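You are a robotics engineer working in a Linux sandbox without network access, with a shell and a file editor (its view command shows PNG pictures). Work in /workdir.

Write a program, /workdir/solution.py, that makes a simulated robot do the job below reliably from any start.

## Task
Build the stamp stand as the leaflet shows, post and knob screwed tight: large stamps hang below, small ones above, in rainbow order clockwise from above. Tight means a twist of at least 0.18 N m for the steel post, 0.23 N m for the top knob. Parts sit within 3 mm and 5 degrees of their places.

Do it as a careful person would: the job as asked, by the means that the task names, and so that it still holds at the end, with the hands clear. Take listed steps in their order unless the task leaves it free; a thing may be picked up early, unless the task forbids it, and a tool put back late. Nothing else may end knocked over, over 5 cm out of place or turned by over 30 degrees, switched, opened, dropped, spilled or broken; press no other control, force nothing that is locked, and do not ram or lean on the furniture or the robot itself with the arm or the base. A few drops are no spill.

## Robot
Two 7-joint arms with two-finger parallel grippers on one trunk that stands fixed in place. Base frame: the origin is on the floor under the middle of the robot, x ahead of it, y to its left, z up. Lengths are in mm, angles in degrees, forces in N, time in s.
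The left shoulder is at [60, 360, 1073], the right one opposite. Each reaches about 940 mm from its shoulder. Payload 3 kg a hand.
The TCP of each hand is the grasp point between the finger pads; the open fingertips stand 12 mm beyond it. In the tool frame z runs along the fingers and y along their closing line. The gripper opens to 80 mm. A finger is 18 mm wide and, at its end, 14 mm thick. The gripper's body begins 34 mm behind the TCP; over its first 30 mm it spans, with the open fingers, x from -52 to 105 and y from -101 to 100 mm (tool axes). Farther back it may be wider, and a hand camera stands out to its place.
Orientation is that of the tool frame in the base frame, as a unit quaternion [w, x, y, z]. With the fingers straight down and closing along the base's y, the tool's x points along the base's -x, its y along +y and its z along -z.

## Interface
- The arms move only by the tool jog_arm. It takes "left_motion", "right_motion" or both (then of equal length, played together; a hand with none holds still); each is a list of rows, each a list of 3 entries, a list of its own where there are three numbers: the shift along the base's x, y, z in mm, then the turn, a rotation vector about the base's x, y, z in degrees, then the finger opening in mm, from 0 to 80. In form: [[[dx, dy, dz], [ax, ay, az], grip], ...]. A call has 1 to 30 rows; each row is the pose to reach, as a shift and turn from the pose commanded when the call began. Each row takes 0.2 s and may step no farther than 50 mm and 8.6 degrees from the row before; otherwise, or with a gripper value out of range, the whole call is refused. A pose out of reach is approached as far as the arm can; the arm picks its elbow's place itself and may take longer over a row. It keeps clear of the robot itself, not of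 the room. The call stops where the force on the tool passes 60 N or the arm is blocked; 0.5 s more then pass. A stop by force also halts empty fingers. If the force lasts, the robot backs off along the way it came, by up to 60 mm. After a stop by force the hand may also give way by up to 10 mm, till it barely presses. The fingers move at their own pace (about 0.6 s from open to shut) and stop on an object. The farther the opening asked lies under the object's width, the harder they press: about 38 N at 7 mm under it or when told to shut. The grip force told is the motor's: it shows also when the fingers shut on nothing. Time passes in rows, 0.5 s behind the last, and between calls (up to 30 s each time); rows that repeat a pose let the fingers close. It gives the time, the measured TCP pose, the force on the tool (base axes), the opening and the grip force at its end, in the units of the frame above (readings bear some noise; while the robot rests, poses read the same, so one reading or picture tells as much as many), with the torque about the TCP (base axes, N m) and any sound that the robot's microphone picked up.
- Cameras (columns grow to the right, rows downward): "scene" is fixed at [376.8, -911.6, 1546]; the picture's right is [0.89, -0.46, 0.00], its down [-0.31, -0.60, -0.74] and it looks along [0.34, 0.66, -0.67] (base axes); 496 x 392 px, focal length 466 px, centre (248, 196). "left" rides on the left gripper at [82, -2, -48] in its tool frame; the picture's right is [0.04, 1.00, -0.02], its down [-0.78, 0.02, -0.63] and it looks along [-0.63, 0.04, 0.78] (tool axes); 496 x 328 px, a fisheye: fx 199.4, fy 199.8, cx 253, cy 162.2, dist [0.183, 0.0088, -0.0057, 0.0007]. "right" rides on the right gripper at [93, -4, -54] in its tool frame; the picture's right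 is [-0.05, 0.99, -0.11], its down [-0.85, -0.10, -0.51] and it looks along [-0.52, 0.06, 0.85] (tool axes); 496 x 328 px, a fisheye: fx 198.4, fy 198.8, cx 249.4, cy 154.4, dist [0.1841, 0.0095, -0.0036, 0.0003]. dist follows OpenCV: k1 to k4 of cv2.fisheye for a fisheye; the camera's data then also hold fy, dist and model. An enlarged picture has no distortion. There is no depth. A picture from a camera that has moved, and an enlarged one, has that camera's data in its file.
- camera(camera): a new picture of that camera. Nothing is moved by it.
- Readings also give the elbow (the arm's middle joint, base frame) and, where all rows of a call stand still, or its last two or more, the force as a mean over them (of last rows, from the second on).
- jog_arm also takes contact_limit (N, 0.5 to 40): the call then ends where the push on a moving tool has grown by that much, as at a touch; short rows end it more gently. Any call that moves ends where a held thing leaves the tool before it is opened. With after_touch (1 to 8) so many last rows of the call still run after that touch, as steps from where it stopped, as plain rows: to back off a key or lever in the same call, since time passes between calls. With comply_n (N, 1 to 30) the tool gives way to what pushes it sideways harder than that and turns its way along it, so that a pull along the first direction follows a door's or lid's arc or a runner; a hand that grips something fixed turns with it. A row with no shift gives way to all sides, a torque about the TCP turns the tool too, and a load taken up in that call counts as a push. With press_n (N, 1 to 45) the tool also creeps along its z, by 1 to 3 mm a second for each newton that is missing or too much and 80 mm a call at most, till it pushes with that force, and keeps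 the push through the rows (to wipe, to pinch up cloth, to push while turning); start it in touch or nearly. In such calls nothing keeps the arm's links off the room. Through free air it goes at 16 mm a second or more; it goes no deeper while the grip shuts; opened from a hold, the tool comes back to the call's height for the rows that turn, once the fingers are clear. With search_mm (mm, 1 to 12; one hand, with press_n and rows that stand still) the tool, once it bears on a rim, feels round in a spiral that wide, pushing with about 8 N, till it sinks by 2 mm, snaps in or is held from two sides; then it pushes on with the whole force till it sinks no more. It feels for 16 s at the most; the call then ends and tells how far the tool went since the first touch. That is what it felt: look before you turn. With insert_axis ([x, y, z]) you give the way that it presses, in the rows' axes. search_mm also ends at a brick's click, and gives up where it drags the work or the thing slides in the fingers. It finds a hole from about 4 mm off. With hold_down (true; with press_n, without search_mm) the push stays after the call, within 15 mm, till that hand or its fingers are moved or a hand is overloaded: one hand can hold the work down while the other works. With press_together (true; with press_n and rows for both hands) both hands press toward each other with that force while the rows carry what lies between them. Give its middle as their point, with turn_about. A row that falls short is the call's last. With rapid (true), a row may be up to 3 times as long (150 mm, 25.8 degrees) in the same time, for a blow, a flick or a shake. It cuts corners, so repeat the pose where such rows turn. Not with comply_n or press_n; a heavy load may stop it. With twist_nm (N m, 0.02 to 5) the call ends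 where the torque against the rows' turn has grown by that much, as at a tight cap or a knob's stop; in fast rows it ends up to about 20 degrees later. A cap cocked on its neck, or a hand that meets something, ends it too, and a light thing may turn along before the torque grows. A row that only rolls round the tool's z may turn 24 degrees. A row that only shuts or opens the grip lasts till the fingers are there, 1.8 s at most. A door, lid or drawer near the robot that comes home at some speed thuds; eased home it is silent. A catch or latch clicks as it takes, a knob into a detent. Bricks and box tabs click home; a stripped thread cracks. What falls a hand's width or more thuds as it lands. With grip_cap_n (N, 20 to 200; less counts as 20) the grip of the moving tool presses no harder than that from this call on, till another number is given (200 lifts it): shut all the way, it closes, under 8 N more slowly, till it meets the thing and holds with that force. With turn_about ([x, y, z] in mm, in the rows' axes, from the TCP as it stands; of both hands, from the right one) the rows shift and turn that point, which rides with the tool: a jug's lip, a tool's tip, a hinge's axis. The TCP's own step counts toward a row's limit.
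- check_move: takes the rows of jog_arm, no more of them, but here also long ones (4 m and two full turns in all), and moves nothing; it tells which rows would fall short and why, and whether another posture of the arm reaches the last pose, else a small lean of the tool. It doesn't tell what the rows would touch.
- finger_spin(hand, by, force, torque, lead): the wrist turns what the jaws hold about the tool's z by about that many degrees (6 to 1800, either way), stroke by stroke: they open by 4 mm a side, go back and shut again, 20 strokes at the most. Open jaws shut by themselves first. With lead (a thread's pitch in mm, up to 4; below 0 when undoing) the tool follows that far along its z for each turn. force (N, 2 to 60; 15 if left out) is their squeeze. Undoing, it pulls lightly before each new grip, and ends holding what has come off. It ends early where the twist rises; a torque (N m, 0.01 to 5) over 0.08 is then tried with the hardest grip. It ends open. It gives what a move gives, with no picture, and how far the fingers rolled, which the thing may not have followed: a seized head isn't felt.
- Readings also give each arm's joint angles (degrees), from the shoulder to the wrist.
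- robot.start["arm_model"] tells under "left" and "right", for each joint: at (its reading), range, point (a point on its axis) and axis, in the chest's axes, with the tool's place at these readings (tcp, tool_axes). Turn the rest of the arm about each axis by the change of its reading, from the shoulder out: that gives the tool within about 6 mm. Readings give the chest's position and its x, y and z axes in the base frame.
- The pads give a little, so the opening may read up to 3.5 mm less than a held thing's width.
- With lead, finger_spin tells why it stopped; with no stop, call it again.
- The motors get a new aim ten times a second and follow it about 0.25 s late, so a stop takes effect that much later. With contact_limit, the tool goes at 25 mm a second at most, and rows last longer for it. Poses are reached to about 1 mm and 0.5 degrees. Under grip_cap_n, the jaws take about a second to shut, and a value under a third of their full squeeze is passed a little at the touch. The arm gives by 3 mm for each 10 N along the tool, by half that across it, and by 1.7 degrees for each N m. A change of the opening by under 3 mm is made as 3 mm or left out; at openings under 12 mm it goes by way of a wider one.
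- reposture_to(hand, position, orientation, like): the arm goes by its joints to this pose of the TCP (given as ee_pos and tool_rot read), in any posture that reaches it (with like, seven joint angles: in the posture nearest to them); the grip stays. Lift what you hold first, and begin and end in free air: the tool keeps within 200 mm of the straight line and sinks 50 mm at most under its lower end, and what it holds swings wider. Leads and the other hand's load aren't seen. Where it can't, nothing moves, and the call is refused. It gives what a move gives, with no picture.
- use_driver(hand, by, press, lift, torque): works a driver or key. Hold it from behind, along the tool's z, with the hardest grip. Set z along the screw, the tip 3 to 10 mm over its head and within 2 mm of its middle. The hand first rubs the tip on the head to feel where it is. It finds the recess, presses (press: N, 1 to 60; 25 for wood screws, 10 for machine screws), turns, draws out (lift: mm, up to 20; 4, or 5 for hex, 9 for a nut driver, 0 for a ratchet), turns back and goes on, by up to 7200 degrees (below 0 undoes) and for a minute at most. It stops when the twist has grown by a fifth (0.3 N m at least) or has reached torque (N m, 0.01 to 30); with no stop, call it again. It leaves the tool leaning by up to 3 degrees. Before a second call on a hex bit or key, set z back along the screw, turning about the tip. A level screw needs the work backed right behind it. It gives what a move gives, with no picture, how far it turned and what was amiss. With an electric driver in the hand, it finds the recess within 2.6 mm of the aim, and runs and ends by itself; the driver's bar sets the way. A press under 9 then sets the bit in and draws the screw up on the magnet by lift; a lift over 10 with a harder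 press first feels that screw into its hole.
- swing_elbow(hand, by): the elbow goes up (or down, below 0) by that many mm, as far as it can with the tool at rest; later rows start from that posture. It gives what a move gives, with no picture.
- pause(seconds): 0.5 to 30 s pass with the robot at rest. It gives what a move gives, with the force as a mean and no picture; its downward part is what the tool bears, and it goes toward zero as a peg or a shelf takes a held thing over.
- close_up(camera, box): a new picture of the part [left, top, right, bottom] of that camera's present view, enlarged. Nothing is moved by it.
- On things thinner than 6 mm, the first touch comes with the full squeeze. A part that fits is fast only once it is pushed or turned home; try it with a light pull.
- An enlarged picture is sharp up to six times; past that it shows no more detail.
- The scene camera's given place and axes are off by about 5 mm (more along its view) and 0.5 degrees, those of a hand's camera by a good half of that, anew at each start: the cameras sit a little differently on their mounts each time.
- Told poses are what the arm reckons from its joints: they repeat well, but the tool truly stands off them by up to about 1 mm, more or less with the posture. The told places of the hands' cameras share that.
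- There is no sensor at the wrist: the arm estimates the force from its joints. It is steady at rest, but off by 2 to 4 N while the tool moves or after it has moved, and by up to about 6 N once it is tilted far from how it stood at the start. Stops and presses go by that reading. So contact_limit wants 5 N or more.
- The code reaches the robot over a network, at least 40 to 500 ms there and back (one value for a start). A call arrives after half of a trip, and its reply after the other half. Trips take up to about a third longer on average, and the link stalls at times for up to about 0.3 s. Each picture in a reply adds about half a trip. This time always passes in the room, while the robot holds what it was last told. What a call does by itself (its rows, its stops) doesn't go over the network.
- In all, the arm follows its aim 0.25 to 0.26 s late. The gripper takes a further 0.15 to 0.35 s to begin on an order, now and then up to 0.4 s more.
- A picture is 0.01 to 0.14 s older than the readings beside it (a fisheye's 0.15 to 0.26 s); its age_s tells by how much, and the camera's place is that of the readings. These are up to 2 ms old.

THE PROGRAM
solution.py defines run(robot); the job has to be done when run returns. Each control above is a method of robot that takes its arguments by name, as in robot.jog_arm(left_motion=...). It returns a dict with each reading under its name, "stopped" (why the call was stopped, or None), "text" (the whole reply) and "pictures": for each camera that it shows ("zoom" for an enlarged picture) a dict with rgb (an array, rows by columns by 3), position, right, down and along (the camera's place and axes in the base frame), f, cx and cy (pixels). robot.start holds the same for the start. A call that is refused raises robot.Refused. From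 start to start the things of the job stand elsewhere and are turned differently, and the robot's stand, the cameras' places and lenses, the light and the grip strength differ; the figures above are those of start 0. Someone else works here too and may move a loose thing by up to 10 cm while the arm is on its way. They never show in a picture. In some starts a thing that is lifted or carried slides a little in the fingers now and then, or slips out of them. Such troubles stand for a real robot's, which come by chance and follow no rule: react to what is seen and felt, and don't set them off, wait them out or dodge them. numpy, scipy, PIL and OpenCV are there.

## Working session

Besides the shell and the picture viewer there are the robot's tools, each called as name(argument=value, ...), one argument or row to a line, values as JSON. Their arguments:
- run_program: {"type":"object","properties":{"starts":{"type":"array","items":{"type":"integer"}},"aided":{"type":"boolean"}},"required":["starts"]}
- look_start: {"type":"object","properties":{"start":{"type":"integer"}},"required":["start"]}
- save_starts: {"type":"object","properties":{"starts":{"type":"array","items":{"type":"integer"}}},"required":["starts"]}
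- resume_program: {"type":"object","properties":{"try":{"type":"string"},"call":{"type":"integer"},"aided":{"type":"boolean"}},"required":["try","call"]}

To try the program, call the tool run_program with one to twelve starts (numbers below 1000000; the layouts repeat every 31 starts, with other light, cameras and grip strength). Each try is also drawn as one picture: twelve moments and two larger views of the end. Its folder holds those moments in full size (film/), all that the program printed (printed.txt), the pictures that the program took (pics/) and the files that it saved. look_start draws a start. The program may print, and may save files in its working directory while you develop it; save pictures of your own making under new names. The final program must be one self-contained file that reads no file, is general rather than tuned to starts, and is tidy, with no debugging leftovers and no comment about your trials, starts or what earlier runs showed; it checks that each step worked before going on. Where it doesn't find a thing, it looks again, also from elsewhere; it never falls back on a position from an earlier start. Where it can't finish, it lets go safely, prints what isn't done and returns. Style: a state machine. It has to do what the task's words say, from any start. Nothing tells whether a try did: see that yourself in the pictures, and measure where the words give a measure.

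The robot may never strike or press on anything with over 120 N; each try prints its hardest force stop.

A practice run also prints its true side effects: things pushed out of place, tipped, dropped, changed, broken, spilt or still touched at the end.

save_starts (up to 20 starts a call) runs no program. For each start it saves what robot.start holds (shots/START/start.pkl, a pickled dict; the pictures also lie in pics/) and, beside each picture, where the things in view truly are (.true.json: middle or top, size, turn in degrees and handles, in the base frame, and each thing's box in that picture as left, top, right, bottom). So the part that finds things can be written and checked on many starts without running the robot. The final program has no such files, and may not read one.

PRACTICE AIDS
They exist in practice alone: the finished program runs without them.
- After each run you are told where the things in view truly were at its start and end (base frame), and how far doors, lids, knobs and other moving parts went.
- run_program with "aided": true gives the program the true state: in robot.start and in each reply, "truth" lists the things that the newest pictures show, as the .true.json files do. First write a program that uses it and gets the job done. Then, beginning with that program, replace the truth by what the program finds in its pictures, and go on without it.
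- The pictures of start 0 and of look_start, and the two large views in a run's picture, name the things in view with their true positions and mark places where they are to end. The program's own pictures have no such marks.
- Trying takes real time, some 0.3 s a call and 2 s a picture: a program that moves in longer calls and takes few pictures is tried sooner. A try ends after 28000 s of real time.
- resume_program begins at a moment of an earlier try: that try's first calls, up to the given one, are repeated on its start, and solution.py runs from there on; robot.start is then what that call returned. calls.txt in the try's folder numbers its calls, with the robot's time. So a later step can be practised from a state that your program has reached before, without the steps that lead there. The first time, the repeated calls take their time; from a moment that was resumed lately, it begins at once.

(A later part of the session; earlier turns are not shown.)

View /tmp/m.png

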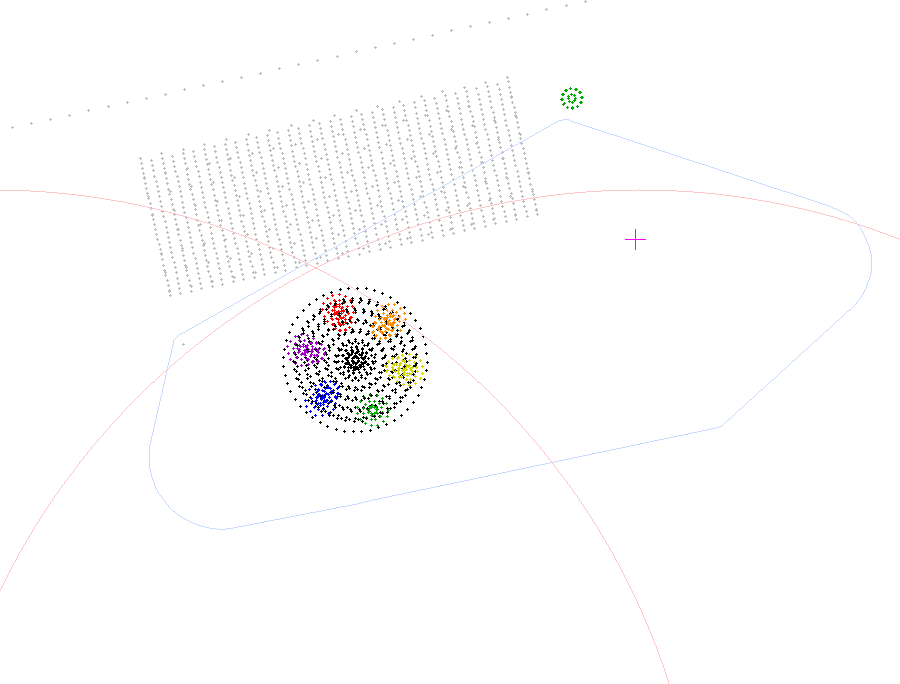

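run_program(
  starts=[32,40,42,43,33,39,36,62,35,37,45,46],
  aided=true,
)

```text
start 32: the program ran to its end; ended at 1055 s after 584 calls; force stops 0; side effects: none; picture: runs/024_start32/film.png
truly, at the start (base frame, mm): stamp stand foot middle [610.0, -168.0, 798.0], turned -122.0 degrees; large slotted disc middle [517.0, 55.0, 749.0], turned -77.0 degrees; large red stamp middle [480.0, -417.0, 778.0], turned 72.0 degrees; large orange stamp middle [771.0, -421.0, 778.0], turned -112.0 degrees; large yellow stamp middle [467.0, -234.0, 778.0], turned 45.0 degrees; large green stamp middle [787.0, -512.0, 778.0], turned 14.0 degrees; large blue stamp middle [669.0, -384.0, 778.0], turned -89.0 degrees; large purple stamp middle [602.0, -305.0, 778.0], turned -128.0 degrees; small slotted disc middle [535.0, -589.0, 749.0], turned -159.0 degrees; small red stamp middle [707.0, -571.0, 778.0], turned 144.0 degrees; small orange stamp middle [436.0, -68.0, 778.0], turned -120.0 degrees; small yellow stamp middle [618.0, -443.0, 778.0], turned 119.0 degrees; small green stamp middle [601.0, -389.0, 778.0], turned -156.0 degrees; small blue stamp middle [442.0, -350.0, 778.0], turned 109.0 degrees; small purple stamp middle [512.0, -299.0, 778.0], turned -160.0 degrees; steel post middle [658.0, 59.0, 810.0], turned -132.0 degrees
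truly, at the end (base frame, mm): stamp stand foot middle [612.0, -166.0, 798.0], turned -123.0 degrees; large slotted disc middle [613.0, -167.0, 834.0], turned -95.0 degrees; large red stamp middle [677.0, -172.0, 816.0], turned 114.0 degrees; large orange stamp middle [640.0, -225.0, 816.0], turned -56.0 degrees; large yellow stamp middle [576.0, -219.0, 816.0], turned 76.0 degrees; large green stamp middle [549.0, -161.0, 815.0], turned 69.0 degrees; large blue stamp middle [586.0, -109.0, 815.0], turned -117.0 degrees; large purple stamp middle [649.0, -115.0, 815.0], turned -74.0 degrees; small slotted disc middle [612.0, -166.0, 936.0], turned -97.0 degrees; small red stamp middle [661.0, -173.0, 917.0], turned -18.0 degrees; small orange stamp middle [632.0, -211.0, 917.0], turned -55.0 degrees; small yellow stamp middle [582.0, -205.0, 917.0], turned -177.0 degrees; small green stamp middle [563.0, -160.0, 917.0], turned -123.0 degrees; small blue stamp middle [594.0, -120.0, 917.0], turned 99.0 degrees; small purple stamp middle [644.0, -126.0, 917.0], turned -143.0 degrees; steel post middle [612.0, -166.0, 900.0], turned -118.0 degrees
The stamp stand is built.

start 40: the program ran to its end; ended at 923 s after 541 calls; force stops 0; side effects: none; picture: runs/024_start40/film.png
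truly, at the start (base frame, mm): stamp stand foot middle [636.0, -96.0, 794.0], turned -74.0 degrees; large slotted disc middle [526.0, 79.0, 749.0], turned -90.0 degrees; large red stamp middle [803.0, -452.0, 776.0], turned 140.0 degrees; large orange stamp middle [545.0, -339.0, 776.0], turned 175.0 degrees; large yellow stamp middle [669.0, -342.0, 776.0], turned 42.0 degrees; large green stamp middle [683.0, -452.0, 776.0], turned -5.0 degrees; large blue stamp middle [646.0, -203.0, 776.0], turned -170.0 degrees; large purple stamp middle [497.0, -173.0, 776.0], turned 40.0 degrees; small slotted disc middle [726.0, -573.0, 749.0], turned -121.0 degrees; small red stamp middle [586.0, -264.0, 776.0], turned 112.0 degrees; small orange stamp middle [850.0, -372.0, 776.0], turned -95.0 degrees; small yellow stamp middle [597.0, -195.0, 776.0], turned -46.0 degrees; small green stamp middle [613.0, -381.0, 776.0], turned 108.0 degrees; small blue stamp middle [556.0, -468.0, 776.0], turned 2.0 degrees; small purple stamp middle [502.0, -235.0, 776.0], turned 132.0 degrees; steel post middle [657.0, 113.0, 806.0], turned -149.0 degrees
truly, at the end (base frame, mm): stamp stand foot middle [640.0, -97.0, 794.0], turned -82.0 degrees; large slotted disc middle [640.0, -97.0, 828.0], turned -119.0 degrees; large red stamp middle [693.0, -125.0, 811.0], turned 51.0 degrees; large orange stamp middle [642.0, -156.0, 811.0], turned -106.0 degrees; large yellow stamp middle [591.0, -128.0, 811.0], turned 13.0 degrees; large green stamp middle [589.0, -69.0, 811.0], turned -21.0 degrees; large blue stamp middle [640.0, -37.0, 811.0], turned 5.0 degrees; large purple stamp middle [691.0, -66.0, 811.0], turned 11.0 degrees; small slotted disc middle [639.0, -97.0, 922.0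], turned -61.0 degrees; small red stamp middle [678.0, -121.0, 904.0], turned -135.0 degrees; small orange stamp middle [638.0, -143.0, 904.0], turned -90.0 degrees; small yellow stamp middle [600.0, -119.0, 904.0], turned -42.0 degrees; small green stamp middle [601.0, -73.0, 904.0], turned 88.0 degrees; small blue stamp middle [640.0, -51.0, 904.0], turned 102.0 degrees; small purple stamp middle [680.0, -76.0, 904.0], turned 160.0 degrees; steel post middle [640.0, -97.0, 888.0], turned -30.0 degrees
The stamp stand is built.

start 42: the program ran to its end; ended at 1022 s after 638 calls; force stops 0; side effects: none; picture: runs/024_start42/film.png
truly, at the start (base frame, mm): stamp stand foot middle [722.0, -104.0, 814.0], turned -85.0 degrees; large slotted disc middle [607.0, 98.0, 767.0], turned -29.0 degrees; large red stamp middle [748.0, -450.0, 795.0], turned 110.0 degrees; large orange stamp middle [638.0, -232.0, 795.0], turned -158.0 degrees; large yellow stamp middle [778.0, -255.0, 795.0], turned 10.0 degrees; large green stamp middle [887.0, -381.0, 795.0], turned -112.0 degrees; large blue stamp middle [786.0, -340.0, 795.0], turned 125.0 degrees; large purple stamp middle [626.0, -337.0, 795.0], turned 124.0 degrees; small slotted disc middle [831.0, -556.0, 767.0], turned -13.0 degrees; small red stamp middle [844.0, -197.0, 795.0], turned 116.0 degrees; small orange stamp middle [693.0, -293.0, 795.0], turned 142.0 degrees; small yellow stamp middle [735.0, -368.0, 795.0], turned -6.0 degrees; small green stamp middle [951.0, -400.0, 795.0], turned 125.0 degrees; small blue stamp middle [854.0, -234.0, 795.0], turned 14.0 degrees; small purple stamp middle [599.0, -103.0, 795.0], turned 169.0 degrees; steel post middle [760.0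, 188.0, 826.0], turned -169.0 degrees
truly, at the end (base frame, mm): stamp stand foot middle [724.0, -101.0, 814.0], turned -11.0 degrees; large slotted disc middle [723.0, -101.0, 850.0], turned 16.0 degrees; large red stamp middle [705.0, -42.0, 832.0], turned -23.0 degrees; large orange stamp middle [765.0, -56.0, 832.0], turned 9.0 degrees; large yellow stamp middle [783.0, -115.0, 832.0], turned 82.0 degrees; large green stamp middle [742.0, -161.0, 832.0], turned 32.0 degrees; large blue stamp middle [681.0, -147.0, 832.0], turned -139.0 degrees; large purple stamp middle [663.0, -87.0, 832.0], turned 99.0 degrees; small slotted disc middle [724.0, -101.0, 948.0], turned -44.0 degrees; small red stamp middle [712.0, -55.0, 930.0], turned -17.0 degrees; small orange stamp middle [758.0, -66.0, 930.0], turned 32.0 degrees; small yellow stamp middle [772.0, -112.0, 930.0], turned -32.0 degrees; small green stamp middle [738.0, -149.0, 930.0], turned -130.0 degrees; small blue stamp middle [691.0, -135.0, 930.0], turned 13.0 degrees; small purple stamp middle [678.0, -90.0, 930.0], turned 119.0 degrees; steel post middle [724.0, -101.0, 913.0], turned -42.0 degrees
The stamp stand is built.

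start 43: the program ran to its end; ended at 1105 s after 563 calls; force stops 0; side effects: none; picture: runs/024_start43/film.png
truly, at the start (base frame, mm): stamp stand foot middle [559.0, -168.0, 804.0], turned 166.0 degrees; large slotted disc middle [479.0, 46.0, 759.0], turned -72.0 degrees; large red stamp middle [550.0, -309.0, 785.0], turned -54.0 degrees; large orange stamp middle [630.0, -414.0, 785.0], turned 77.0 degrees; large yellow stamp middle [626.0, -322.0, 785.0], turned 29.0 degrees; large green stamp middle [445.0, -373.0, 785.0], turned 79.0 degrees; large blue stamp middle [426.0, -126.0, 785.0], turned 60.0 degrees; large purple stamp middle [724.0, -440.0, 785.0], turned 11.0 degrees; small slotted disc middle [700.0, -639.0, 759.0], turned -52.0 degrees; small red stamp middle [425.0, -209.0, 785.0], turned 175.0 degrees; small orange stamp middle [432.0, -298.0, 785.0], turned -10.0 degrees; small yellow stamp middle [519.0, -535.0, 785.0], turned -171.0 degrees; small green stamp middle [442.0, -252.0, 785.0], turned 90.0 degrees; small blue stamp middle [544.0, -445.0, 785.0], turned -171.0 degrees; small purple stamp middle [547.0, -377.0, 785.0], turned -124.0 degrees; steel post middle [608.0, 57.0, 815.0], turned 56.0 degrees
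truly, at the end (base frame, mm): stamp stand foot middle [559.0, -168.0, 804.0], turned 156.0 degrees; large slotted disc middle [560.0, -168.0, 837.0], turned -105.0 degrees; large red stamp middle [617.0, -182.0, 820.0], turned 16.0 degrees; large orange stamp middle [575.0, -225.0, 820.0], turned 135.0 degrees; large yellow stamp middle [519.0, -210.0, 820.0], turned 3.0 degrees; large green stamp middle [502.0, -153.0, 820.0], turned 50.0 degrees; large blue stamp middle [545.0, -111.0, 820.0], turned 45.0 degrees; large purple stamp middle [602.0, -127.0, 820.0], turned 80.0 degrees; small slotted disc middle [559.0, -167.0, 931.0], turned 15.0 degrees; small red stamp middle [605.0, -178.0, 914.0], turned -44.0 degrees; small orange stamp middle [572.0, -211.0, 914.0], turned 58.0 degrees; small yellow stamp middle [528.0, -200.0, 914.0], turned -112.0 degrees; small green stamp middle [515.0, -156.0, 914.0], turned -8.0 degrees; small blue stamp middle [548.0, -122.0, 914.0], turned -89.0 degrees; small purple stamp middle [591.0, -134.0, 914.0], turned -115.0 degrees; steel post middle [559.0, -168.0, 897.0], turned 141.0 degrees
The stamp stand is built.

start 33: the program ran to its end; ended at 1288 s after 650 calls; force stops 0; side effects: none; picture: runs/024_start33/film.png
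truly, at the start (base frame, mm): stamp stand foot middle [640.0, -47.0, 813.0], turned 119.0 degrees; large slotted disc middle [509.0, 141.0, 764.0], turned -85.0 degrees; large red stamp middle [589.0, -339.0, 793.0], turned 63.0 degrees; large orange stamp middle [626.0, -211.0, 793.0], turned -85.0 degrees; large yellow stamp middle [551.0, -218.0, 793.0], turned -2.0 degrees; large green stamp middle [661.0, -340.0, 793.0], turned 152.0 degrees; large blue stamp middle [763.0, -286.0, 793.0], turned -168.0 degrees; large purple stamp middle [873.0, -277.0, 793.0], turned -120.0 degrees; small slotted disc middle [767.0, -561.0, 764.0], turned 157.0 degrees; small red stamp middle [837.0, -359.0, 793.0], turned 1.0 degrees; small orange stamp middle [555.0, -279.0, 793.0], turned -148.0 degrees; small yellow stamp middle [486.0, -110.0, 793.0], turned -87.0 degrees; small green stamp middle [668.0, -181.0, 793.0], turned -7.0 degrees; small blue stamp middle [551.0, -154.0, 793.0], turned 174.0 degrees; small purple stamp middle [481.0, -27.0, 793.0], turned -89.0 degrees; steel post middle [644.0, 175.0, 825.0], turned 52.0 degrees
truly, at the end (base frame, mm): stamp stand foot middle [583.0, -21.0, 813.0], turned 44.0 degrees; large slotted disc middle [583.0, -21.0, 849.0], turned -178.0 degrees; large red stamp middle [585.0, -85.0, 830.0], turned 107.0 degrees; large orange stamp middle [529.0, -54.0, 830.0], turned -77.0 degrees; large yellow stamp middle [527.0, 9.0, 830.0], turned 5.0 degrees; large green stamp middle [582.0, 45.0, 830.0], turned 112.0 degrees; large blue stamp middle [638.0, 13.0, 830.0], turned 105.0 degrees; large purple stamp middle [641.0, -50.0, 830.0], turned -27.0 degrees; small slotted disc middle [584.0, -21.0, 951.0], turned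 -178.0 degrees; small red stamp middle [586.0, -70.0, 933.0], turned 94.0 degrees; small orange stamp middle [541.0, -47.0, 933.0], turned -129.0 degrees; small yellow stamp middle [541.0, 3.0, 933.0], turned -174.0 degrees; small green stamp middle [582.0, 31.0, 933.0], turned 49.0 degrees; small blue stamp middle [625.0, 6.0, 933.0], turned -23.0 degrees; small purple stamp middle [628.0, -43.0, 933.0], turned 51.0 degrees; steel post middle [583.0, -21.0, 915.0], turned 72.0 degrees
The stamp stand is built.

start 39: the program ran to its end; ended at 1405 s after 704 calls; force stops 0; side effects: none; picture: runs/024_start39/film.png
truly, at the start (base frame, mm): stamp stand foot middle [724.0, -109.0, 805.0], turned -63.0 degrees; large slotted disc middle [613.0, 92.0, 756.0], turned -79.0 degrees; large red stamp middle [633.0, -290.0, 785.0], turned -43.0 degrees; large orange stamp middle [940.0, -386.0, 785.0], turned 105.0 degrees; large yellow stamp middle [584.0, -145.0, 785.0], turned 50.0 degrees; large green stamp middle [610.0, -235.0, 785.0], turned 8.0 degrees; large blue stamp middle [771.0, -355.0, 785.0], turned 167.0 degrees; large purple stamp middle [729.0, -258.0, 785.0], turned -104.0 degrees; small slotted disc middle [925.0, -539.0, 756.0], turned 154.0 degrees; small red stamp middle [655.0, -492.0, 785.0], turned 78.0 degrees; small orange stamp middle [813.0, -289.0, 785.0], turned -67.0 degrees; small yellow stamp middle [825.0, -244.0, 785.0], turned 50.0 degrees; small green stamp middle [595.0, -376.0, 785.0], turned 3.0 degrees; small blue stamp middle [613.0, -436.0, 785.0], turned -69.0 degrees; small purple stamp middle [766.0, -445.0, 785.0], turned -13.0 degrees; steel post middle [738.0, 184.0, 817.0], turned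 41.0 degrees
truly, at the end (base frame, mm): stamp stand foot middle [724.0, -107.0, 805.0], turned -126.0 degrees; large slotted disc middle [724.0, -108.0, 840.0], turned -158.0 degrees; large red stamp middle [749.0, -166.0, 822.0], turned 67.0 degrees; large orange stamp middle [686.0, -159.0, 822.0], turned 135.0 degrees; large yellow stamp middle [661.0, -101.0, 822.0], turned -1.0 degrees; large green stamp middle [699.0, -50.0, 822.0], turned 3.0 degrees; large blue stamp middle [761.0, -57.0, 822.0], turned 56.0 degrees; large purple stamp middle [788.0, -115.0, 822.0], turned 101.0 degrees; small slotted disc middle [724.0, -108.0, 941.0], turned -97.0 degrees; small red stamp middle [744.0, -152.0, 922.0], turned -144.0 degrees; small orange stamp middle [695.0, -148.0, 922.0], turned 108.0 degrees; small yellow stamp middle [675.0, -102.0, 922.0], turned -30.0 degrees; small green stamp middle [704.0, -63.0, 922.0], turned 142.0 degrees; small blue stamp middle [753.0, -69.0, 922.0], turned -170.0 degrees; small purple stamp middle [773.0, -113.0, 922.0], turned -176.0 degrees; steel post middle [724.0, -107.0, 905.0], turned 93.0 degrees
The stamp stand is built.

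start 36: the program ran to its end; ended at 1346 s after 686 calls; force stops 0; side effects: none; picture: runs/024_start36/film.png
truly, at the start (base frame, mm): stamp stand foot middle [655.0, -62.0, 817.0], turned 91.0 degrees; large slotted disc middle [602.0, 134.0, 768.0], turned -5.0 degrees; large red stamp middle [664.0, -246.0, 797.0], turned -109.0 degrees; large orange stamp middle [737.0, -310.0, 797.0], turned -85.0 degrees; large yellow stamp middle [898.0, -355.0, 797.0], turned 3.0 degrees; large green stamp middle [838.0, -405.0, 797.0], turned 5.0 degrees; large blue stamp middle [655.0, -355.0, 797.0], turned 97.0 degrees; large purple stamp middle [800.0, -176.0, 797.0], turned -46.0 degrees; small slotted disc middle [780.0, -581.0, 768.0], turned -73.0 degrees; small red stamp middle [822.0, -296.0, 797.0], turned -114.0 degrees; small orange stamp middle [732.0, -434.0, 797.0], turned -175.0 degrees; small yellow stamp middle [677.0, -294.0, 797.0], turned -88.0 degrees; small green stamp middle [800.0, -77.0, 797.0], turned 54.0 degrees; small blue stamp middle [599.0, -237.0, 797.0], turned 132.0 degrees; small purple stamp middle [748.0, -241.0, 797.0], turned 101.0 degrees; steel post middle [743.0, 170.0, 829.0], turned 28.0 degrees
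truly, at the end (base frame, mm): stamp stand foot middle [659.0, -62.0, 817.0], turned -143.0 degrees; large slotted disc middle [659.0, -62.0, 853.0], turned 103.0 degrees; large red stamp middle [614.0, -15.0, 835.0], turned -153.0 degrees; large orange stamp middle [677.0, 2.0, 835.0], turned -153.0 degrees; large yellow stamp middle [724.0, -46.0, 835.0], turned -177.0 degrees; large green stamp middle [704.0, -109.0, 835.0], turned 164.0 degrees; large blue stamp middle [641.0, -125.0, 835.0], turned -161.0 degrees; large purple stamp middle [597.0, -77.0, 835.0], turned -105.0 degrees; small slotted disc middle [660.0, -62.0, 956.0], turned -77.0 degrees; small red stamp middle [625.0, -24.0, 937.0], turned -163.0 degrees; small orange stamp middle [675.0, -14.0, 937.0], turned 90.0 degrees; small yellow stamp middle [709.0, -50.0, 937.0], turned -88.0 degrees; small green stamp middle [694.0, -98.0, 937.0], turned 55.0 degrees; small blue stamp middle [645.0, -109.0, 937.0], turned -168.0 degrees; small purple stamp middle [612.0, -73.0, 937.0], turned 114.0 degrees; steel post middle [659.0, -62.0, 919.0], turned -180.0 degrees
The stamp stand is built.

start 62: the program ran to its end; ended at 1114 s after 671 calls; force stops 0; side effects: none; picture: runs/024_start62/film.png
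truly, at the start (base frame, mm): stamp stand foot middle [663.0, -42.0, 806.0], turned -103.0 degrees; large slotted disc middle [552.0, 104.0, 761.0], turned -56.0 degrees; large red stamp middle [522.0, -48.0, 787.0], turned -106.0 degrees; large orange stamp middle [764.0, -322.0, 787.0], turned -53.0 degrees; large yellow stamp middle [678.0, -327.0, 787.0], turned 82.0 degrees; large green stamp middle [587.0, -311.0, 787.0], turned 92.0 degrees; large blue stamp middle [911.0, -284.0, 787.0], turned -138.0 degrees; large purple stamp middle [689.0, -191.0, 787.0], turned 121.0 degrees; small slotted disc middle [772.0, -549.0, 761.0], turned 142.0 degrees; small red stamp middle [721.0, -406.0, 787.0], turned 118.0 degrees; small orange stamp middle [696.0, -245.0, 787.0], turned 12.0 degrees; small yellow stamp middle [577.0, -195.0, 787.0], turned -62.0 degrees; small green stamp middle [633.0, -233.0, 787.0], turned -23.0 degrees; small blue stamp middle [598.0, -447.0, 787.0], turned 61.0 degrees; small purple stamp middle [677.0, -435.0, 787.0], turned -94.0 degrees; steel post middle [682.0, 143.0, 817.0], turned 39.0 degrees
truly, at the end (base frame, mm): stamp stand foot middle [663.0, -43.0, 806.0], turned -167.0 degrees; large slotted disc middle [664.0, -43.0, 839.0], turned -123.0 degrees; large red stamp middle [662.0, -101.0, 822.0], turned -102.0 degrees; large orange stamp middle [611.0, -70.0, 822.0], turned -137.0 degrees; large yellow stamp middle [613.0, -10.0, 822.0], turned -149.0 degrees; large green stamp middle [665.0, 15.0, 822.0], turned 2.0 degrees; large blue stamp middle [715.0, -15.0, 822.0], turned 72.0 degrees; large purple stamp middle [713.0, -74.0, 822.0], turned -150.0 degrees; small slotted disc middle [663.0, -43.0,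 932.0], turned 177.0 degrees; small red stamp middle [661.0, -88.0, 915.0], turned -155.0 degrees; small orange stamp middle [623.0, -64.0, 915.0], turned 27.0 degrees; small yellow stamp middle [625.0, -19.0, 915.0], turned -131.0 degrees; small green stamp middle [666.0, 3.0, 915.0], turned -67.0 degrees; small blue stamp middle [703.0, -21.0, 915.0], turned 119.0 degrees; small purple stamp middle [702.0, -67.0, 915.0], turned 54.0 degrees; steel post middle [663.0, -43.0, 899.0], turned 58.0 degrees
The stamp stand is built.

start 35: the program ran to its end; ended at 1085 s after 677 calls; force stops 0; side effects: none; picture: runs/024_start35/film.png
truly, at the start (base frame, mm): stamp stand foot middle [512.0, -200.0, 806.0], turned -96.0 degrees; large slotted disc middle [404.0, 33.0, 757.0], turned 33.0 degrees; large red stamp middle [436.0, -338.0, 786.0], turned -77.0 degrees; large orange stamp middle [664.0, -464.0, 786.0], turned -28.0 degrees; large yellow stamp middle [362.0, -155.0, 786.0], turned 179.0 degrees; large green stamp middle [376.0, -284.0, 786.0], turned -96.0 degrees; large blue stamp middle [619.0, -524.0, 786.0], turned -95.0 degrees; large purple stamp middle [388.0, -630.0, 786.0], turned -57.0 degrees; small slotted disc middle [553.0, -703.0, 757.0], turned -153.0 degrees; small red stamp middle [508.0, -338.0, 786.0], turned -80.0 degrees; small orange stamp middle [566.0, -84.0, 786.0], turned -3.0 degrees; small yellow stamp middle [389.0, -396.0, 786.0], turned -177.0 degrees; small green stamp middle [477.0, -415.0, 786.0], turned -156.0 degrees; small blue stamp middle [595.0, -308.0, 786.0], turned 137.0 degrees; small purple stamp middle [598.0, -432.0, 786.0], turned -161.0 degrees; steel post middle [566.0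, 59.0, 819.0], turned -7.0 degrees
truly, at the end (base frame, mm): stamp stand foot middle [520.0, -201.0, 806.0], turned 78.0 degrees; large slotted disc middle [519.0, -200.0, 843.0], turned -170.0 degrees; large red stamp middle [458.0, -177.0, 824.0], turned 171.0 degrees; large orange stamp middle [507.0, -136.0, 824.0], turned -158.0 degrees; large yellow stamp middle [569.0, -157.0, 824.0], turned 64.0 degrees; large green stamp middle [581.0, -221.0, 824.0], turned 90.0 degrees; large blue stamp middle [531.0, -265.0, 824.0], turned 55.0 degrees; large purple stamp middle [470.0, -244.0, 824.0], turned 153.0 degrees; small slotted disc middle [519.0, -200.0, 947.0], turned -110.0 degrees; small red stamp middle [508.0, -338.0, 786.0], turned -80.0 degrees; small orange stamp middle [566.0, -84.0, 786.0], turned -3.0 degrees; small yellow stamp middle [386.0, -432.0, 786.0], turned 171.0 degrees; small green stamp middle [477.0, -415.0, 786.0], turned -156.0 degrees; small blue stamp middle [576.0, -359.0, 786.0], turned 137.0 degrees; small purple stamp middle [598.0, -432.0, 786.0], turned -161.0 degrees; steel post middle [520.0, -201.0, 910.0], turned -176.0 degrees
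Giving up: the knob can't be gripped.
Not done: the small orange stamp isn't on the stand; the small red stamp isn't on the stand; the small green stamp isn't on the stand; the small purple stamp isn't on the stand; the small blue stamp isn't on the stand; the small yellow stamp isn't on the stand; the knob isn't on the stand.

start 37: the program ran to its end; ended at 1152 s after 695 calls; force stops 0; side effects: none; picture: runs/024_start37/film.png
truly, at the start (base frame, mm): stamp stand foot middle [710.0, -58.0, 804.0], turned -93.0 degrees; large slotted disc middle [597.0, 144.0, 757.0], turned -89.0 degrees; large red stamp middle [761.0, -241.0, 785.0], turned -68.0 degrees; large orange stamp middle [938.0, -293.0, 785.0], turned -135.0 degrees; large yellow stamp middle [693.0, -217.0, 785.0], turned -59.0 degrees; large green stamp middle [706.0, -274.0, 785.0], turned 173.0 degrees; large blue stamp middle [824.0, -243.0, 785.0], turned -82.0 degrees; large purple stamp middle [683.0, -376.0, 785.0], turned 130.0 degrees; small slotted disc middle [707.0, -531.0, 757.0], turned 35.0 degrees; small red stamp middle [873.0, -330.0, 785.0], turned -101.0 degrees; small orange stamp middle [609.0, -22.0, 785.0], turned -159.0 degrees; small yellow stamp middle [774.0, -361.0, 785.0], turned 64.0 degrees; small green stamp middle [734.0, 92.0, 785.0], turned 51.0 degrees; small blue stamp middle [582.0, -212.0, 785.0], turned 115.0 degrees; small purple stamp middle [580.0, -101.0, 785.0], turned 39.0 degrees; steel post middle [736.0, 208.0, 816.0], turned 91.0 degrees
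truly, at the end (base frame, mm): stamp stand foot middle [709.0, -57.0, 804.0], turned -85.0 degrees; large slotted disc middle [710.0, -58.0, 839.0], turned -104.0 degrees; large red stamp middle [770.0, -72.0, 821.0], turned 77.0 degrees; large orange stamp middle [727.0, -117.0, 821.0], turned -27.0 degrees; large yellow stamp middle [668.0, -103.0, 821.0], turned -107.0 degrees; large green stamp middle [650.0, -44.0, 821.0], turned -176.0 degrees; large blue stamp middle [692.0, 0.0, 821.0], turned -141.0 degrees; large purple stamp middle [752.0, -13.0, 821.0], turned -15.0 degrees; small slotted disc middle [710.0, -58.0, 937.0], turned -104.0 degrees; small red stamp middle [756.0, -70.0, 919.0], turned 67.0 degrees; small orange stamp middle [723.0, -104.0, 919.0], turned -5.0 degrees; small yellow stamp middle [675.0, -93.0, 919.0], turned -82.0 degrees; small green stamp middle [663.0, -46.0, 919.0], turned 62.0 degrees; small blue stamp middle [698.0, -12.0, 919.0], turned 42.0 degrees; small purple stamp middle [743.0, -24.0, 919.0], turned -106.0 degrees; steel post middle [709.0, -57.0, 902.0], turned -82.0 degrees
The stamp stand is built.

start 45: the program ran to its end; ended at 1331 s after 842 calls; force stops 0; side effects: none; picture: runs/024_start45/film.png
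truly, at the start (base frame, mm): stamp stand foot middle [635.0, -51.0, 803.0], turned -67.0 degrees; large slotted disc middle [469.0, 134.0, 758.0], turned 179.0 degrees; large red stamp middle [542.0, -259.0, 785.0], turned -81.0 degrees; large orange stamp middle [848.0, -292.0, 785.0], turned 2.0 degrees; large yellow stamp middle [674.0, -191.0, 785.0], turned -176.0 degrees; large green stamp middle [562.0, -317.0, 785.0], turned -90.0 degrees; large blue stamp middle [466.0, -150.0, 785.0], turned -63.0 degrees; large purple stamp middle [689.0, -321.0, 785.0], turned -122.0 degrees; small slotted disc middle [694.0, -480.0, 758.0], turned -66.0 degrees; small red stamp middle [743.0, -272.0, 785.0], turned -85.0 degrees; small orange stamp middle [594.0, -488.0, 785.0], turned 104.0 degrees; small yellow stamp middle [617.0, -349.0, 785.0], turned 103.0 degrees; small green stamp middle [932.0, -327.0, 785.0], turned 110.0 degrees; small blue stamp middle [518.0, -378.0, 785.0], turned -130.0 degrees; small purple stamp middle [535.0, -195.0, 785.0], turned 26.0 degrees; steel post middle [591.0, 168.0, 815.0], turned -6.0 degrees
truly, at the end (base frame, mm): stamp stand foot middle [633.0, -56.0, 803.0], turned 153.0 degrees; large slotted disc middle [632.0, -56.0, 837.0], turned 20.0 degrees; large red stamp middle [593.0, -103.0, 819.0], turned -55.0 degrees; large orange stamp middle [573.0, -46.0, 819.0], turned -115.0 degrees; large yellow stamp middle [611.0, 0.0, 819.0], turned 56.0 degrees; large green stamp middle [671.0, -10.0, 819.0], turned 128.0 degrees; large blue stamp middle [691.0, -66.0, 819.0], turned -156.0 degrees; large purple stamp middle [653.0, -113.0, 819.0], turned 109.0 degrees; small slotted disc middle [694.0, -480.0,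 758.0], turned -66.0 degrees; small red stamp middle [743.0, -272.0, 785.0], turned -85.0 degrees; small orange stamp middle [594.0, -488.0, 785.0], turned 104.0 degrees; small yellow stamp middle [617.0, -349.0, 785.0], turned 103.0 degrees; small green stamp middle [932.0, -327.0, 785.0], turned 110.0 degrees; small blue stamp middle [518.0, -378.0, 785.0], turned -130.0 degrees; small purple stamp middle [535.0, -195.0, 785.0], turned 26.0 degrees; steel post middle [633.0, -56.0, 897.0], turned 29.0 degrees
Giving up: things have moved near the small disc.
Not done: the small yellow stamp isn't on the stand; the small orange stamp isn't on the stand; the small red stamp isn't on the stand; the small green stamp isn't on the stand; the small blue stamp isn't on the stand; the small purple stamp isn't on the stand; the knob isn't on the stand; the small disc isn't on the stand.

start 46: the program ran to its end; ended at 1148 s after 654 calls; force stops 0; side effects: none; picture: runs/024_start46/film.png
truly, at the start (base frame, mm): stamp stand foot middle [709.0, -42.0, 805.0], turned -82.0 degrees; large slotted disc middle [608.0, 174.0, 758.0], turned -86.0 degrees; large red stamp middle [707.0, -377.0, 786.0], turned -55.0 degrees; large orange stamp middle [641.0, -297.0, 786.0], turned -95.0 degrees; large yellow stamp middle [593.0, -52.0, 786.0], turned -129.0 degrees; large green stamp middle [834.0, -306.0, 786.0], turned -102.0 degrees; large blue stamp middle [801.0, -220.0, 786.0], turned -96.0 degrees; large purple stamp middle [746.0, -224.0, 786.0], turned -95.0 degrees; small slotted disc middle [819.0, -507.0, 758.0], turned 30.0 degrees; small red stamp middle [881.0, -255.0, 786.0], turned -64.0 degrees; small orange stamp middle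 [612.0, -99.0, 786.0], turned -25.0 degrees; small yellow stamp middle [625.0, -184.0, 786.0], turned -175.0 degrees; small green stamp middle [582.0, 18.0, 786.0], turned 125.0 degrees; small blue stamp middle [725.0, -149.0, 786.0], turned 152.0 degrees; small purple stamp middle [719.0, -312.0, 786.0], turned 104.0 degrees; steel post middle [747.0, 177.0, 817.0], turned 147.0 degrees
truly, at the end (base frame, mm): stamp stand foot middle [706.0, -42.0, 805.0], turned 125.0 degrees; large slotted disc middle [706.0, -43.0, 839.0], turned 101.0 degrees; large red stamp middle [647.0, -56.0, 822.0], turned -103.0 degrees; large orange stamp middle [666.0, 3.0, 822.0], turned 170.0 degrees; large yellow stamp middle [724.0, 17.0, 822.0], turned -176.0 degrees; large green stamp middle [766.0, -30.0, 822.0], turned 112.0 degrees; large blue stamp middle [747.0, -88.0, 822.0], turned 73.0 degrees; large purple stamp middle [685.0, -101.0, 822.0], turned -60.0 degrees; small slotted disc middle [706.0, -43.0, 937.0], turned 42.0 degrees; small red stamp middle [660.0, -52.0, 919.0], turned -40.0 degrees; small orange stamp middle [675.0, -8.0, 919.0], turned -97.0 degrees; small yellow stamp middle [722.0, 3.0, 919.0], turned -151.0 degrees; small green stamp middle [753.0, -33.0, 919.0], turned 124.0 degrees; small blue stamp middle [738.0, -78.0, 919.0], turned 164.0 degrees; small purple stamp middle [690.0, -88.0, 919.0], turned 166.0 degrees; steel post middle [706.0, -42.0, 902.0], turned -156.0 degrees
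The stamp stand is built.
```

```bash
cd /workdir/dev; ./tr '024*' | cut -c1-200 | head -90
```

```text
== 024_start32  584 1055 END cpu 37
search_mm: 95 327 | SET_DOWN knob: 342 | 
== 024_start33  650 1288 END cpu 53
foot isnt where it was: 22 | SET_DOWN Spurple: 111 | ADJUST Lgreen: 229 | ADJUST Lblue: 283 | things have moved near Lorange: 301 | SEARCH Lorange: 303 | MOVE_STAND Lyellow: 327 | ADJUST Sorange: 521 
== 024_start35  677 1085 END cpu 50
SET_DOWN Sblue: 91 | right hand lost its hold: 290 331 | SEARCH Lorange: 293 | SEARCH Lred: 334 383 | SET_DOWN Syellow: 351 | SET_DOWN Lred: 373 | MOVE_STAND Lred: 392 | ADJUST Lred: 444 458 | ADJUST 
== 024_start36  686 1346 END cpu 48
SET_DOWN Sgreen: 83 | SET_DOWN knob: 103 | search_mm: 154 | MOVE_STAND Lpurple: 284 | ADJUST Lorange: 344 | ADJUST Lgreen: 371 | ADJUST Lyellow: 385 | ADJUST Lblue: 399 | MOVE_STAND Sgreen: 617 | ADJU
== 024_start37  695 1152 END cpu 55
things have moved near post: 120 159 | SEARCH post: 123 161 | search_mm: 186 | MOVE_STAND Lred: 271 | MOVE_STAND Lpurple: 332 | SET_DOWN Lorange: 383 | MOVE_STAND Sgreen: 638 | 
== 024_start39  704 1405 END cpu 42
SET_DOWN knob: 83 | search_mm: 117 141 | ADJUST Lpurple: 306 | MOVE_STAND Lred: 320 | right hand lost its hold: 350 | SEARCH Lred: 353 | ADJUST Lgreen: 389 | ADJUST Lyellow: 404 | SET_DOWN Spurple: 42
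== 024_start40  541 923 END cpu 40

== 024_start42  638 1022 END cpu 41
SET_DOWN knob: 111 | MOVE_STAND Lpurple: 295 | ADJUST Lgreen: 347 | ADJUST Sorange: 496 | MOVE_STAND Sgreen: 570 | ADJUST Sgreen: 610 | 
== 024_start43  563 1105 END cpu 43
ADJUST Lgreen: 303 | search_mm: 362 | 
== 024_start45  842 1331 END cpu 62
SET_DOWN knob: 83 | search_mm: 136 | MOVE_STAND Lred: 290 | things have moved near Sdisc: 353 404 450 500 550 596 642 692 738 788 | SEARCH Sdisc: 356 406 452 502 552 598 644 694 740 790 | 
== 024_start46  654 1148 END cpu 52
things have moved near post: 103 | SEARCH post: 105 | ADJUST Lblue: 206 | MOVE_STAND Lorange: 240 | ADJUST Lgreen: 281 | MOVE_STAND Lpurple: 335 | ADJUST Lyellow: 387 | search_mm: 450 | 
== 024_start62  671 1114 END cpu 45
right hand lost its hold: 191 | SEARCH Lyellow: 194 356 | MOVE_STAND Lpurple: 294 | SET_DOWN Lyellow: 346 | MOVE_STAND Lyellow: 360 | ADJUST Lorange: 418 | 
```

```bash
cd /workdir/dev; ./lg 024_start45 343 410; ./lg 024_start37 115 165; ./lg 024_start46 98 110;  ./lg 024_start35 470 600 | head -60
```

```text
 346 593 stand large disc True 0.99 el 0.92 moved [-0.7 -0.2 0. ] 0.1 err [ 0.4 -1.2 0.6] tilt 0 yaw 20.0 dyaw -0.3
 353 603 LOST small disc 1.00 False [ 695.4 -481.6 749.6] [0. 0. 1.] err [ 1.4 -1.6 -0.7] tilt 0 yaw -66.0 dyaw -0.2
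 353 603 placed small disc False 0.00 off [ 282.9 322.7 -174. ] -25.9 err [ 1.4 -1.6 -0.7] tilt 0 yaw -66.0 dyaw -0.2
 353 603 TROUBLE Trouble(things have moved near the small disc)
 353 603 RECOVER small disc right
 356 607 placed small disc False 0.00 off [ 282.9 322.7 -174. ] -25.9 err [ 1.4 -1.6 -0.7] tilt 0 yaw -66.0 dyaw -0.2
 356 607 CHOOSE small disc right
 356 607 SEARCH small disc right
 360 610 placed small disc False 0.00 off [ 282.9 322.7 -174. ] -25.9 err [ 1.4 -1.6 -0.7] tilt 0 yaw -66.0 dyaw -0.2
 364 616 placed small disc False 0.00 off [ 282.9 322.7 -174. ] -25.9 err [ 1.4 -1.6 -0.7] tilt 0 yaw -66.0 dyaw -0.2
 368 622 placed small disc False 0.00 off [ 282.9 322.7 -174. ] -25.9 err [ 1.4 -1.6 -0.7] tilt 0 yaw -66.0 dyaw -0.2
 372 631 placed small disc False 0.00 off [ 282.9 322.7 -174. ] -25.9 err [ 1.4 -1.6 -0.7] tilt 0 yaw -66.0 dyaw -0.2
 376 638 placed small disc False 0.00 off [ 282.9 322.7 -174. ] -25.9 err [ 1.4 -1.6 -0.7] tilt 0 yaw -66.0 dyaw -0.2
 380 643 placed small disc False 0.00 off [ 282.9 322.7 -174. ] -25.9 err [ 1.4 -1.6 -0.7] tilt 0 yaw -66.0 dyaw -0.2
 380 643 FOUND small disc 0.22 True [ 695. -480.4 749.6] [0. 0. 1.] err [ 1. -0.4 -0.7] tilt 0 yaw -66.0 dyaw -16.8
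 396 666 confirmed small disc True err [-1.3 -1.8 -0.7] tilt 0 yaw -66.0 dyaw -14.2
 396 666 CHOOSE small disc right
 396 666 plan turn 0 (small disc,right,0,-12,(0.2)) cpu 0.0
 396 666 FETCH small disc right
 400 672 stand large disc True 0.98 el 0.91 moved [0.4 0.3 0.3] -0.0 err [ 0.9 -0.9 1. ] tilt 0 yaw 20.0 dyaw -0.3
 404 678 LOST small disc 0.99 False [ 692.7 -481.8 749.6] [0. 0. 1.] err [-1.3 -1.8 -0.7] tilt 0 yaw -66.0 dyaw -14.2
 404 678 placed small disc False 0.00 off [ 285.2 320.6 -174.3] 20.1 err [-1.3 -1.8 -0.7] tilt 0 yaw -66.0 dyaw -14.2
 404 678 TROUBLE Trouble(things have moved near the small disc)
 404 678 RECOVER small disc right
 406 680 placed small disc False 0.00 off [ 285.2 320.6 -174.3] 20.1 err [-1.3 -1.8 -0.7] tilt 0 yaw -66.0 dyaw -14.2
 406 680 CHOOSE small disc right
 406 680 SEARCH small disc right
 410 684 placed small disc False 0.00 off [ 285.2 320.6 -174.3] 20.1 err [-1.3 -1.8 -0.7] tilt 0 yaw -66.0 dyaw -14.2
 118 159 LOST post 0.31 False [734.5 200.4 748.9] [0. 0. 1.] err [ -2.5 -7.6 -12.2] tilt 0 yaw 92.0
 118 159 FOUND post 0.42 True [754. 206.9 748.9] [0. 0. 1.] err [ 17. -1.1 -12.2] tilt 0 yaw 92.0
 120 161 TROUBLE Trouble(things have moved near the post)
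 120 161 RECOVER post left
 123 163 CHOOSE post left
 123 163 SEARCH post left
 127 166 stand foot True 1.00 el 0.68 moved [0. 0. 0.] 0.0 err [ 0.6 -0.9 0.8] tilt 0 yaw -93.0
 135 176 LOST post 0.37 True [749.2 201.8 748.9] [0. 0. 1.] err [ 13.2 -6.2 -12.2] tilt 0 yaw 92.0
 135 176 FOUND post 0.43 True [742.2 217.5 748.9] [0. 0. 1.] err [ 6.2 9.5 -12.2] tilt 0 yaw 92.0
 139 185 stand large disc True 0.95 el 0.54 moved [-0.8 -1.5 -0.7] 0.1 err [-0.2 -1.3 -0.8] tilt 0 yaw -101.0 dyaw -0.2
 139 185 LOST post 0.33 True [742.2 217.5 748.9] [0. 0. 1.] err [ 6.2 9.5 -12.2] tilt 0 yaw 92.0
 139 185 FOUND post 0.29 True [860.4 281.4 748.9] [0. 0. 1.] err [124.4 73.4 -12.2] tilt 0 yaw 92.0
 139 185 LOST post 0.29 True [860.4 281.4 748.9] [0. 0. 1.] err [124.4 73.4 -12.2] tilt 0 yaw 92.0
 139 185 confirmed post False err [124.4 73.4 -12.2] tilt 0 yaw 92.0
 143 190 FOUND post 0.36 True [736.3 201.5 748.9] [0. 0. 1.] err [ 0.3 -6.5 -12.2] tilt 0 yaw 92.0
 147 194 stand foot True 1.00 el 0.68 moved [0. 0. 0.] 0.0 err [-0.2 -2.3 0.1] tilt 0 yaw -93.0
 155 205 confirmed post True err [ -1.2 -4.7 -12.2] tilt 0 yaw 92.0
 155 205 CHOOSE post left
 155 205 plan turn 0 (post,left,0,0,(0)) cpu 0.0
 155 205 FETCH post left
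 159 209 LOST post 0.31 False [734.8 203.3 748.9] [0. 0. 1.] err [ -1.2 -4.7 -12.2] tilt 0 yaw 92.0
 159 209 FOUND post 0.31 True [737.8 207.5 760.9] [0. 0. 1.] err [ 1.8 -0.5 -0.2] tilt 0 yaw 92.0
 159 209 TROUBLE Trouble(things have moved near the post)
 159 209 RECOVER post left
 161 211 CHOOSE post left
 161 211 SEARCH post left
 165 214 stand foot True 1.00 el 0.67 moved [0. 0. 0.] 0.0 err [-0.2 -2.3 0.1] tilt 0 yaw -93.0
 99 143 placed large disc True 0.94 off [0. 0. 0.1] 0.0 err [-0.6 -0.4 -0. ] tilt 0 yaw -98.0 dyaw 0.4
 99 143 CHOOSE large disc left
 99 143 plan turn 0 (post,left,0,0,(0)) cpu 0.0
 99 143 FETCH post left
 103 147 LOST post 0.31 False [741.2 174.1 763.2] [0. 0. 1.] err [-5.8 -2.9 0.7] tilt 0 yaw 147.0
 103 147 TROUBLE Trouble(things have moved near the post)
 103 147 RECOVER post left
 105 149 CHOOSE post left
 105 149 SEARCH post left
 109 153 stand large disc True 0.96 el 0.60 moved [ 0.8 -0.2 0.1] -0.1 err [ 0.2 -0.6 0. ] tilt 0 yaw -98.0 dyaw 0.3
 109 153 FOUND post 0.38 True [746.5 177.2 763.2] [0. 0. 1.] err [-0.5 0.2 0.7] tilt 0 yaw 147.0
 470 782 CHECK large red stamp left
 472 783 stand large disc True 0.96 el 0.51 moved [-0.2 0.2 -0. ] 0.1 err [1.8 1.1 1.6] tilt 0 yaw -170.0 dyaw 0.5
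 472 783 placed large red stamp True 0.91 off [-0.5 -0.6 0. ] -0.0 TRUE r -0.5 t -0.7 err [1.4 0.4 1.7] tilt 0 yaw 171.0
 472 783 CHOOSE large red stamp left
 472 783 INSPECT large red stamp left
 479 800 stand large disc True 0.97 el 0.73 moved [-1.3 -1.5 -2.1] -0.4 err [ 0.4 -0.4 -0.5] tilt 0 yaw -170.0 dyaw 0.2
 479 800 placed large yellow stamp True 0.84 off [-0.5 1.6 0. ] 0.0 TRUE r +0.2 t +0.8 err [-0.8 -0.1 -0.4] tilt 0 yaw 64.0
 479 800 placed large green stamp True 1.00 off [-0.6 1.5 0. ] 0.0 TRUE r -0.3 t +1.5 err [ 0.2 -0.1 -0.4] tilt 0 yaw 90.0
 479 800 placed large blue stamp True 0.70 off [-1.5 1.1 0. ] -0.0 TRUE r -1.4 t +1.9 err [-0.2 -0.4 -0.4] tilt 0 yaw 55.0
 483 806 stand large disc True 0.96 el 0.73 moved [-0.1 0.4 -0. ] 0.0 err [ 0.3 -0. -0.5] tilt 0 yaw -170.0 dyaw 0.2
 483 806 placed large purple stamp True 0.86 off [0.3 1.7 0. ] -0.0 TRUE r +0.1 t +2.2 err [-0. 0.1 -0.5] tilt 0 yaw 153.0
 483 806 placed large red stamp True 0.87 off [-0.5 -1.1 0. ] -0.0 TRUE r -0.5 t -0.7 err [ 0.3 0.2 -0.5] tilt 0 yaw 171.0
 487 812 stand large disc True 0.95 el 0.73 moved [ 0.4 -0.5 0. ] 0.0 err [ 0.7 -0.5 -0.5] tilt 0 yaw -170.0 dyaw 0.2
 487 812 placed large orange stamp True 0.80 off [0. 1.3 0. ] 0.0 TRUE r -0.6 t +0.7 err [-0.2 -0. -0.4] tilt 0 yaw -158.0
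 487 812 CHOOSE large red stamp right
 487 812 ADJUST large blue stamp right
 491 820 stand large disc True 0.96 el 0.44 moved [-0.2 0.9 0.2] -0.1 err [ 0.5 0.4 -0.2] tilt 0 yaw -170.0 dyaw 0.1
 494 824 stand large disc True 0.89 el 0.31 moved [ 0.1 -0.1 0.1] -0.0 err [ 0.6 0.3 -0.2] tilt 0 yaw -170.0 dyaw 0.1
 499 832 CHECK large blue stamp right
 501 833 stand large disc True 0.96 el 0.43 moved [ 0.1 0. -0.1] 0.3 err [ 0.6 0.4 -0.3] tilt 0 yaw -170.0 dyaw 0.3
 501 833 placed large blue stamp True 0.89 off [0.4 0.6 0. ] -0.0 TRUE r +0.4 t +0.5 err [ 1.2 0.4 -0.2] tilt 0 yaw 55.0
 501 833 CHOOSE large blue stamp right
 501 833 plan turn 0 (small disc,right,0,0,(0)) cpu 0.0
 501 833 FETCH small disc right
 505 839 stand large disc True 0.97 el 0.93 moved [-0.3 -0.8 0.1] -0.2 err [ 0.3 -0.4 -0.2] tilt 0 yaw -170.0 dyaw 0.1
 517 856 hold small disc 0.99 tcp shift [-1. -0.5 0.9] rot [ 0. 0.3 -0.1] err [-0.4 -0.4 -0.5] tilt 0 yaw -153.0 dyaw -0.1
 517 856 DELIVER small disc right
 517 856 MOUNT small disc right
 521 863 hold small disc 0.97 tcp shift [-0.1 0.1 0. ] rot [-0. -0.1 -0.1] err [ 0.4 -0.4 -0.7] tilt 1 yaw -110.0 dyaw 0.0
 521 863 way [array([ 517.9,-200.2,1004.1]),array([ 517.9,-200.2,955.9])]
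 523 869 ! r 16 (cl 6) [518.3,-200.5,957] F [0.2,-1.2,1.8] Mz -0.01 gap 29.7 32.0 q [ 71 -2 -52 138 -2 43 12] stopped in row 16: force; the 
 525 872 CHECK small disc right
 527 874 placed small disc True 0.92 off [0. 0. 0.9] 0.1 err [ 0.2 -0.4 -0.8] tilt 0 yaw -110.0 dyaw 0.2
 527 874 CHOOSE small disc right
 527 874 plan turn 0 (knob,left,24,-24,(1.7)) cpu 0.0
 527 874 FETCH knob right
 533 882 LOST knob 0.03 False [672.9 60.8 748.8] [0. 0. 1.] 
 533 882 TROUBLE Trouble(things have moved near the knob)
 533 882 RECOVER knob left
 535 884 CHOOSE knob left
 535 884 SEARCH knob left
 539 888 FOUND knob 0.36 True [1052.9 169.2 748.8] [0. 0. 1.] 
 555 912 confirmed knob True 
 555 912 CHOOSE knob left
 555 912 plan turn 0 None cpu 0.0
 559 917 TROUBLE Trouble("the knob cant be gripped")
 559 917 RECOVER small disc left
 561 918 CHOOSE small disc left
 561 918 plan turn 0 None cpu 0.0
 565 925 TROUBLE Trouble("the knob cant be gripped")
 565 925 RECOVER small disc left
 567 927 CHOOSE small disc left
 567 927 plan turn 0 None cpu 0.0
 571 936 TROUBLE Trouble("the knob cant be gripped")
 571 936 RECOVER small disc left
 573 937 CHOOSE small disc left
 573 937 plan turn 0 None cpu 0.0
 577 944 TROUBLE Trouble("the knob cant be gripped")
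 577 944 RECOVER small disc left
 579 946 CHOOSE small disc left
```

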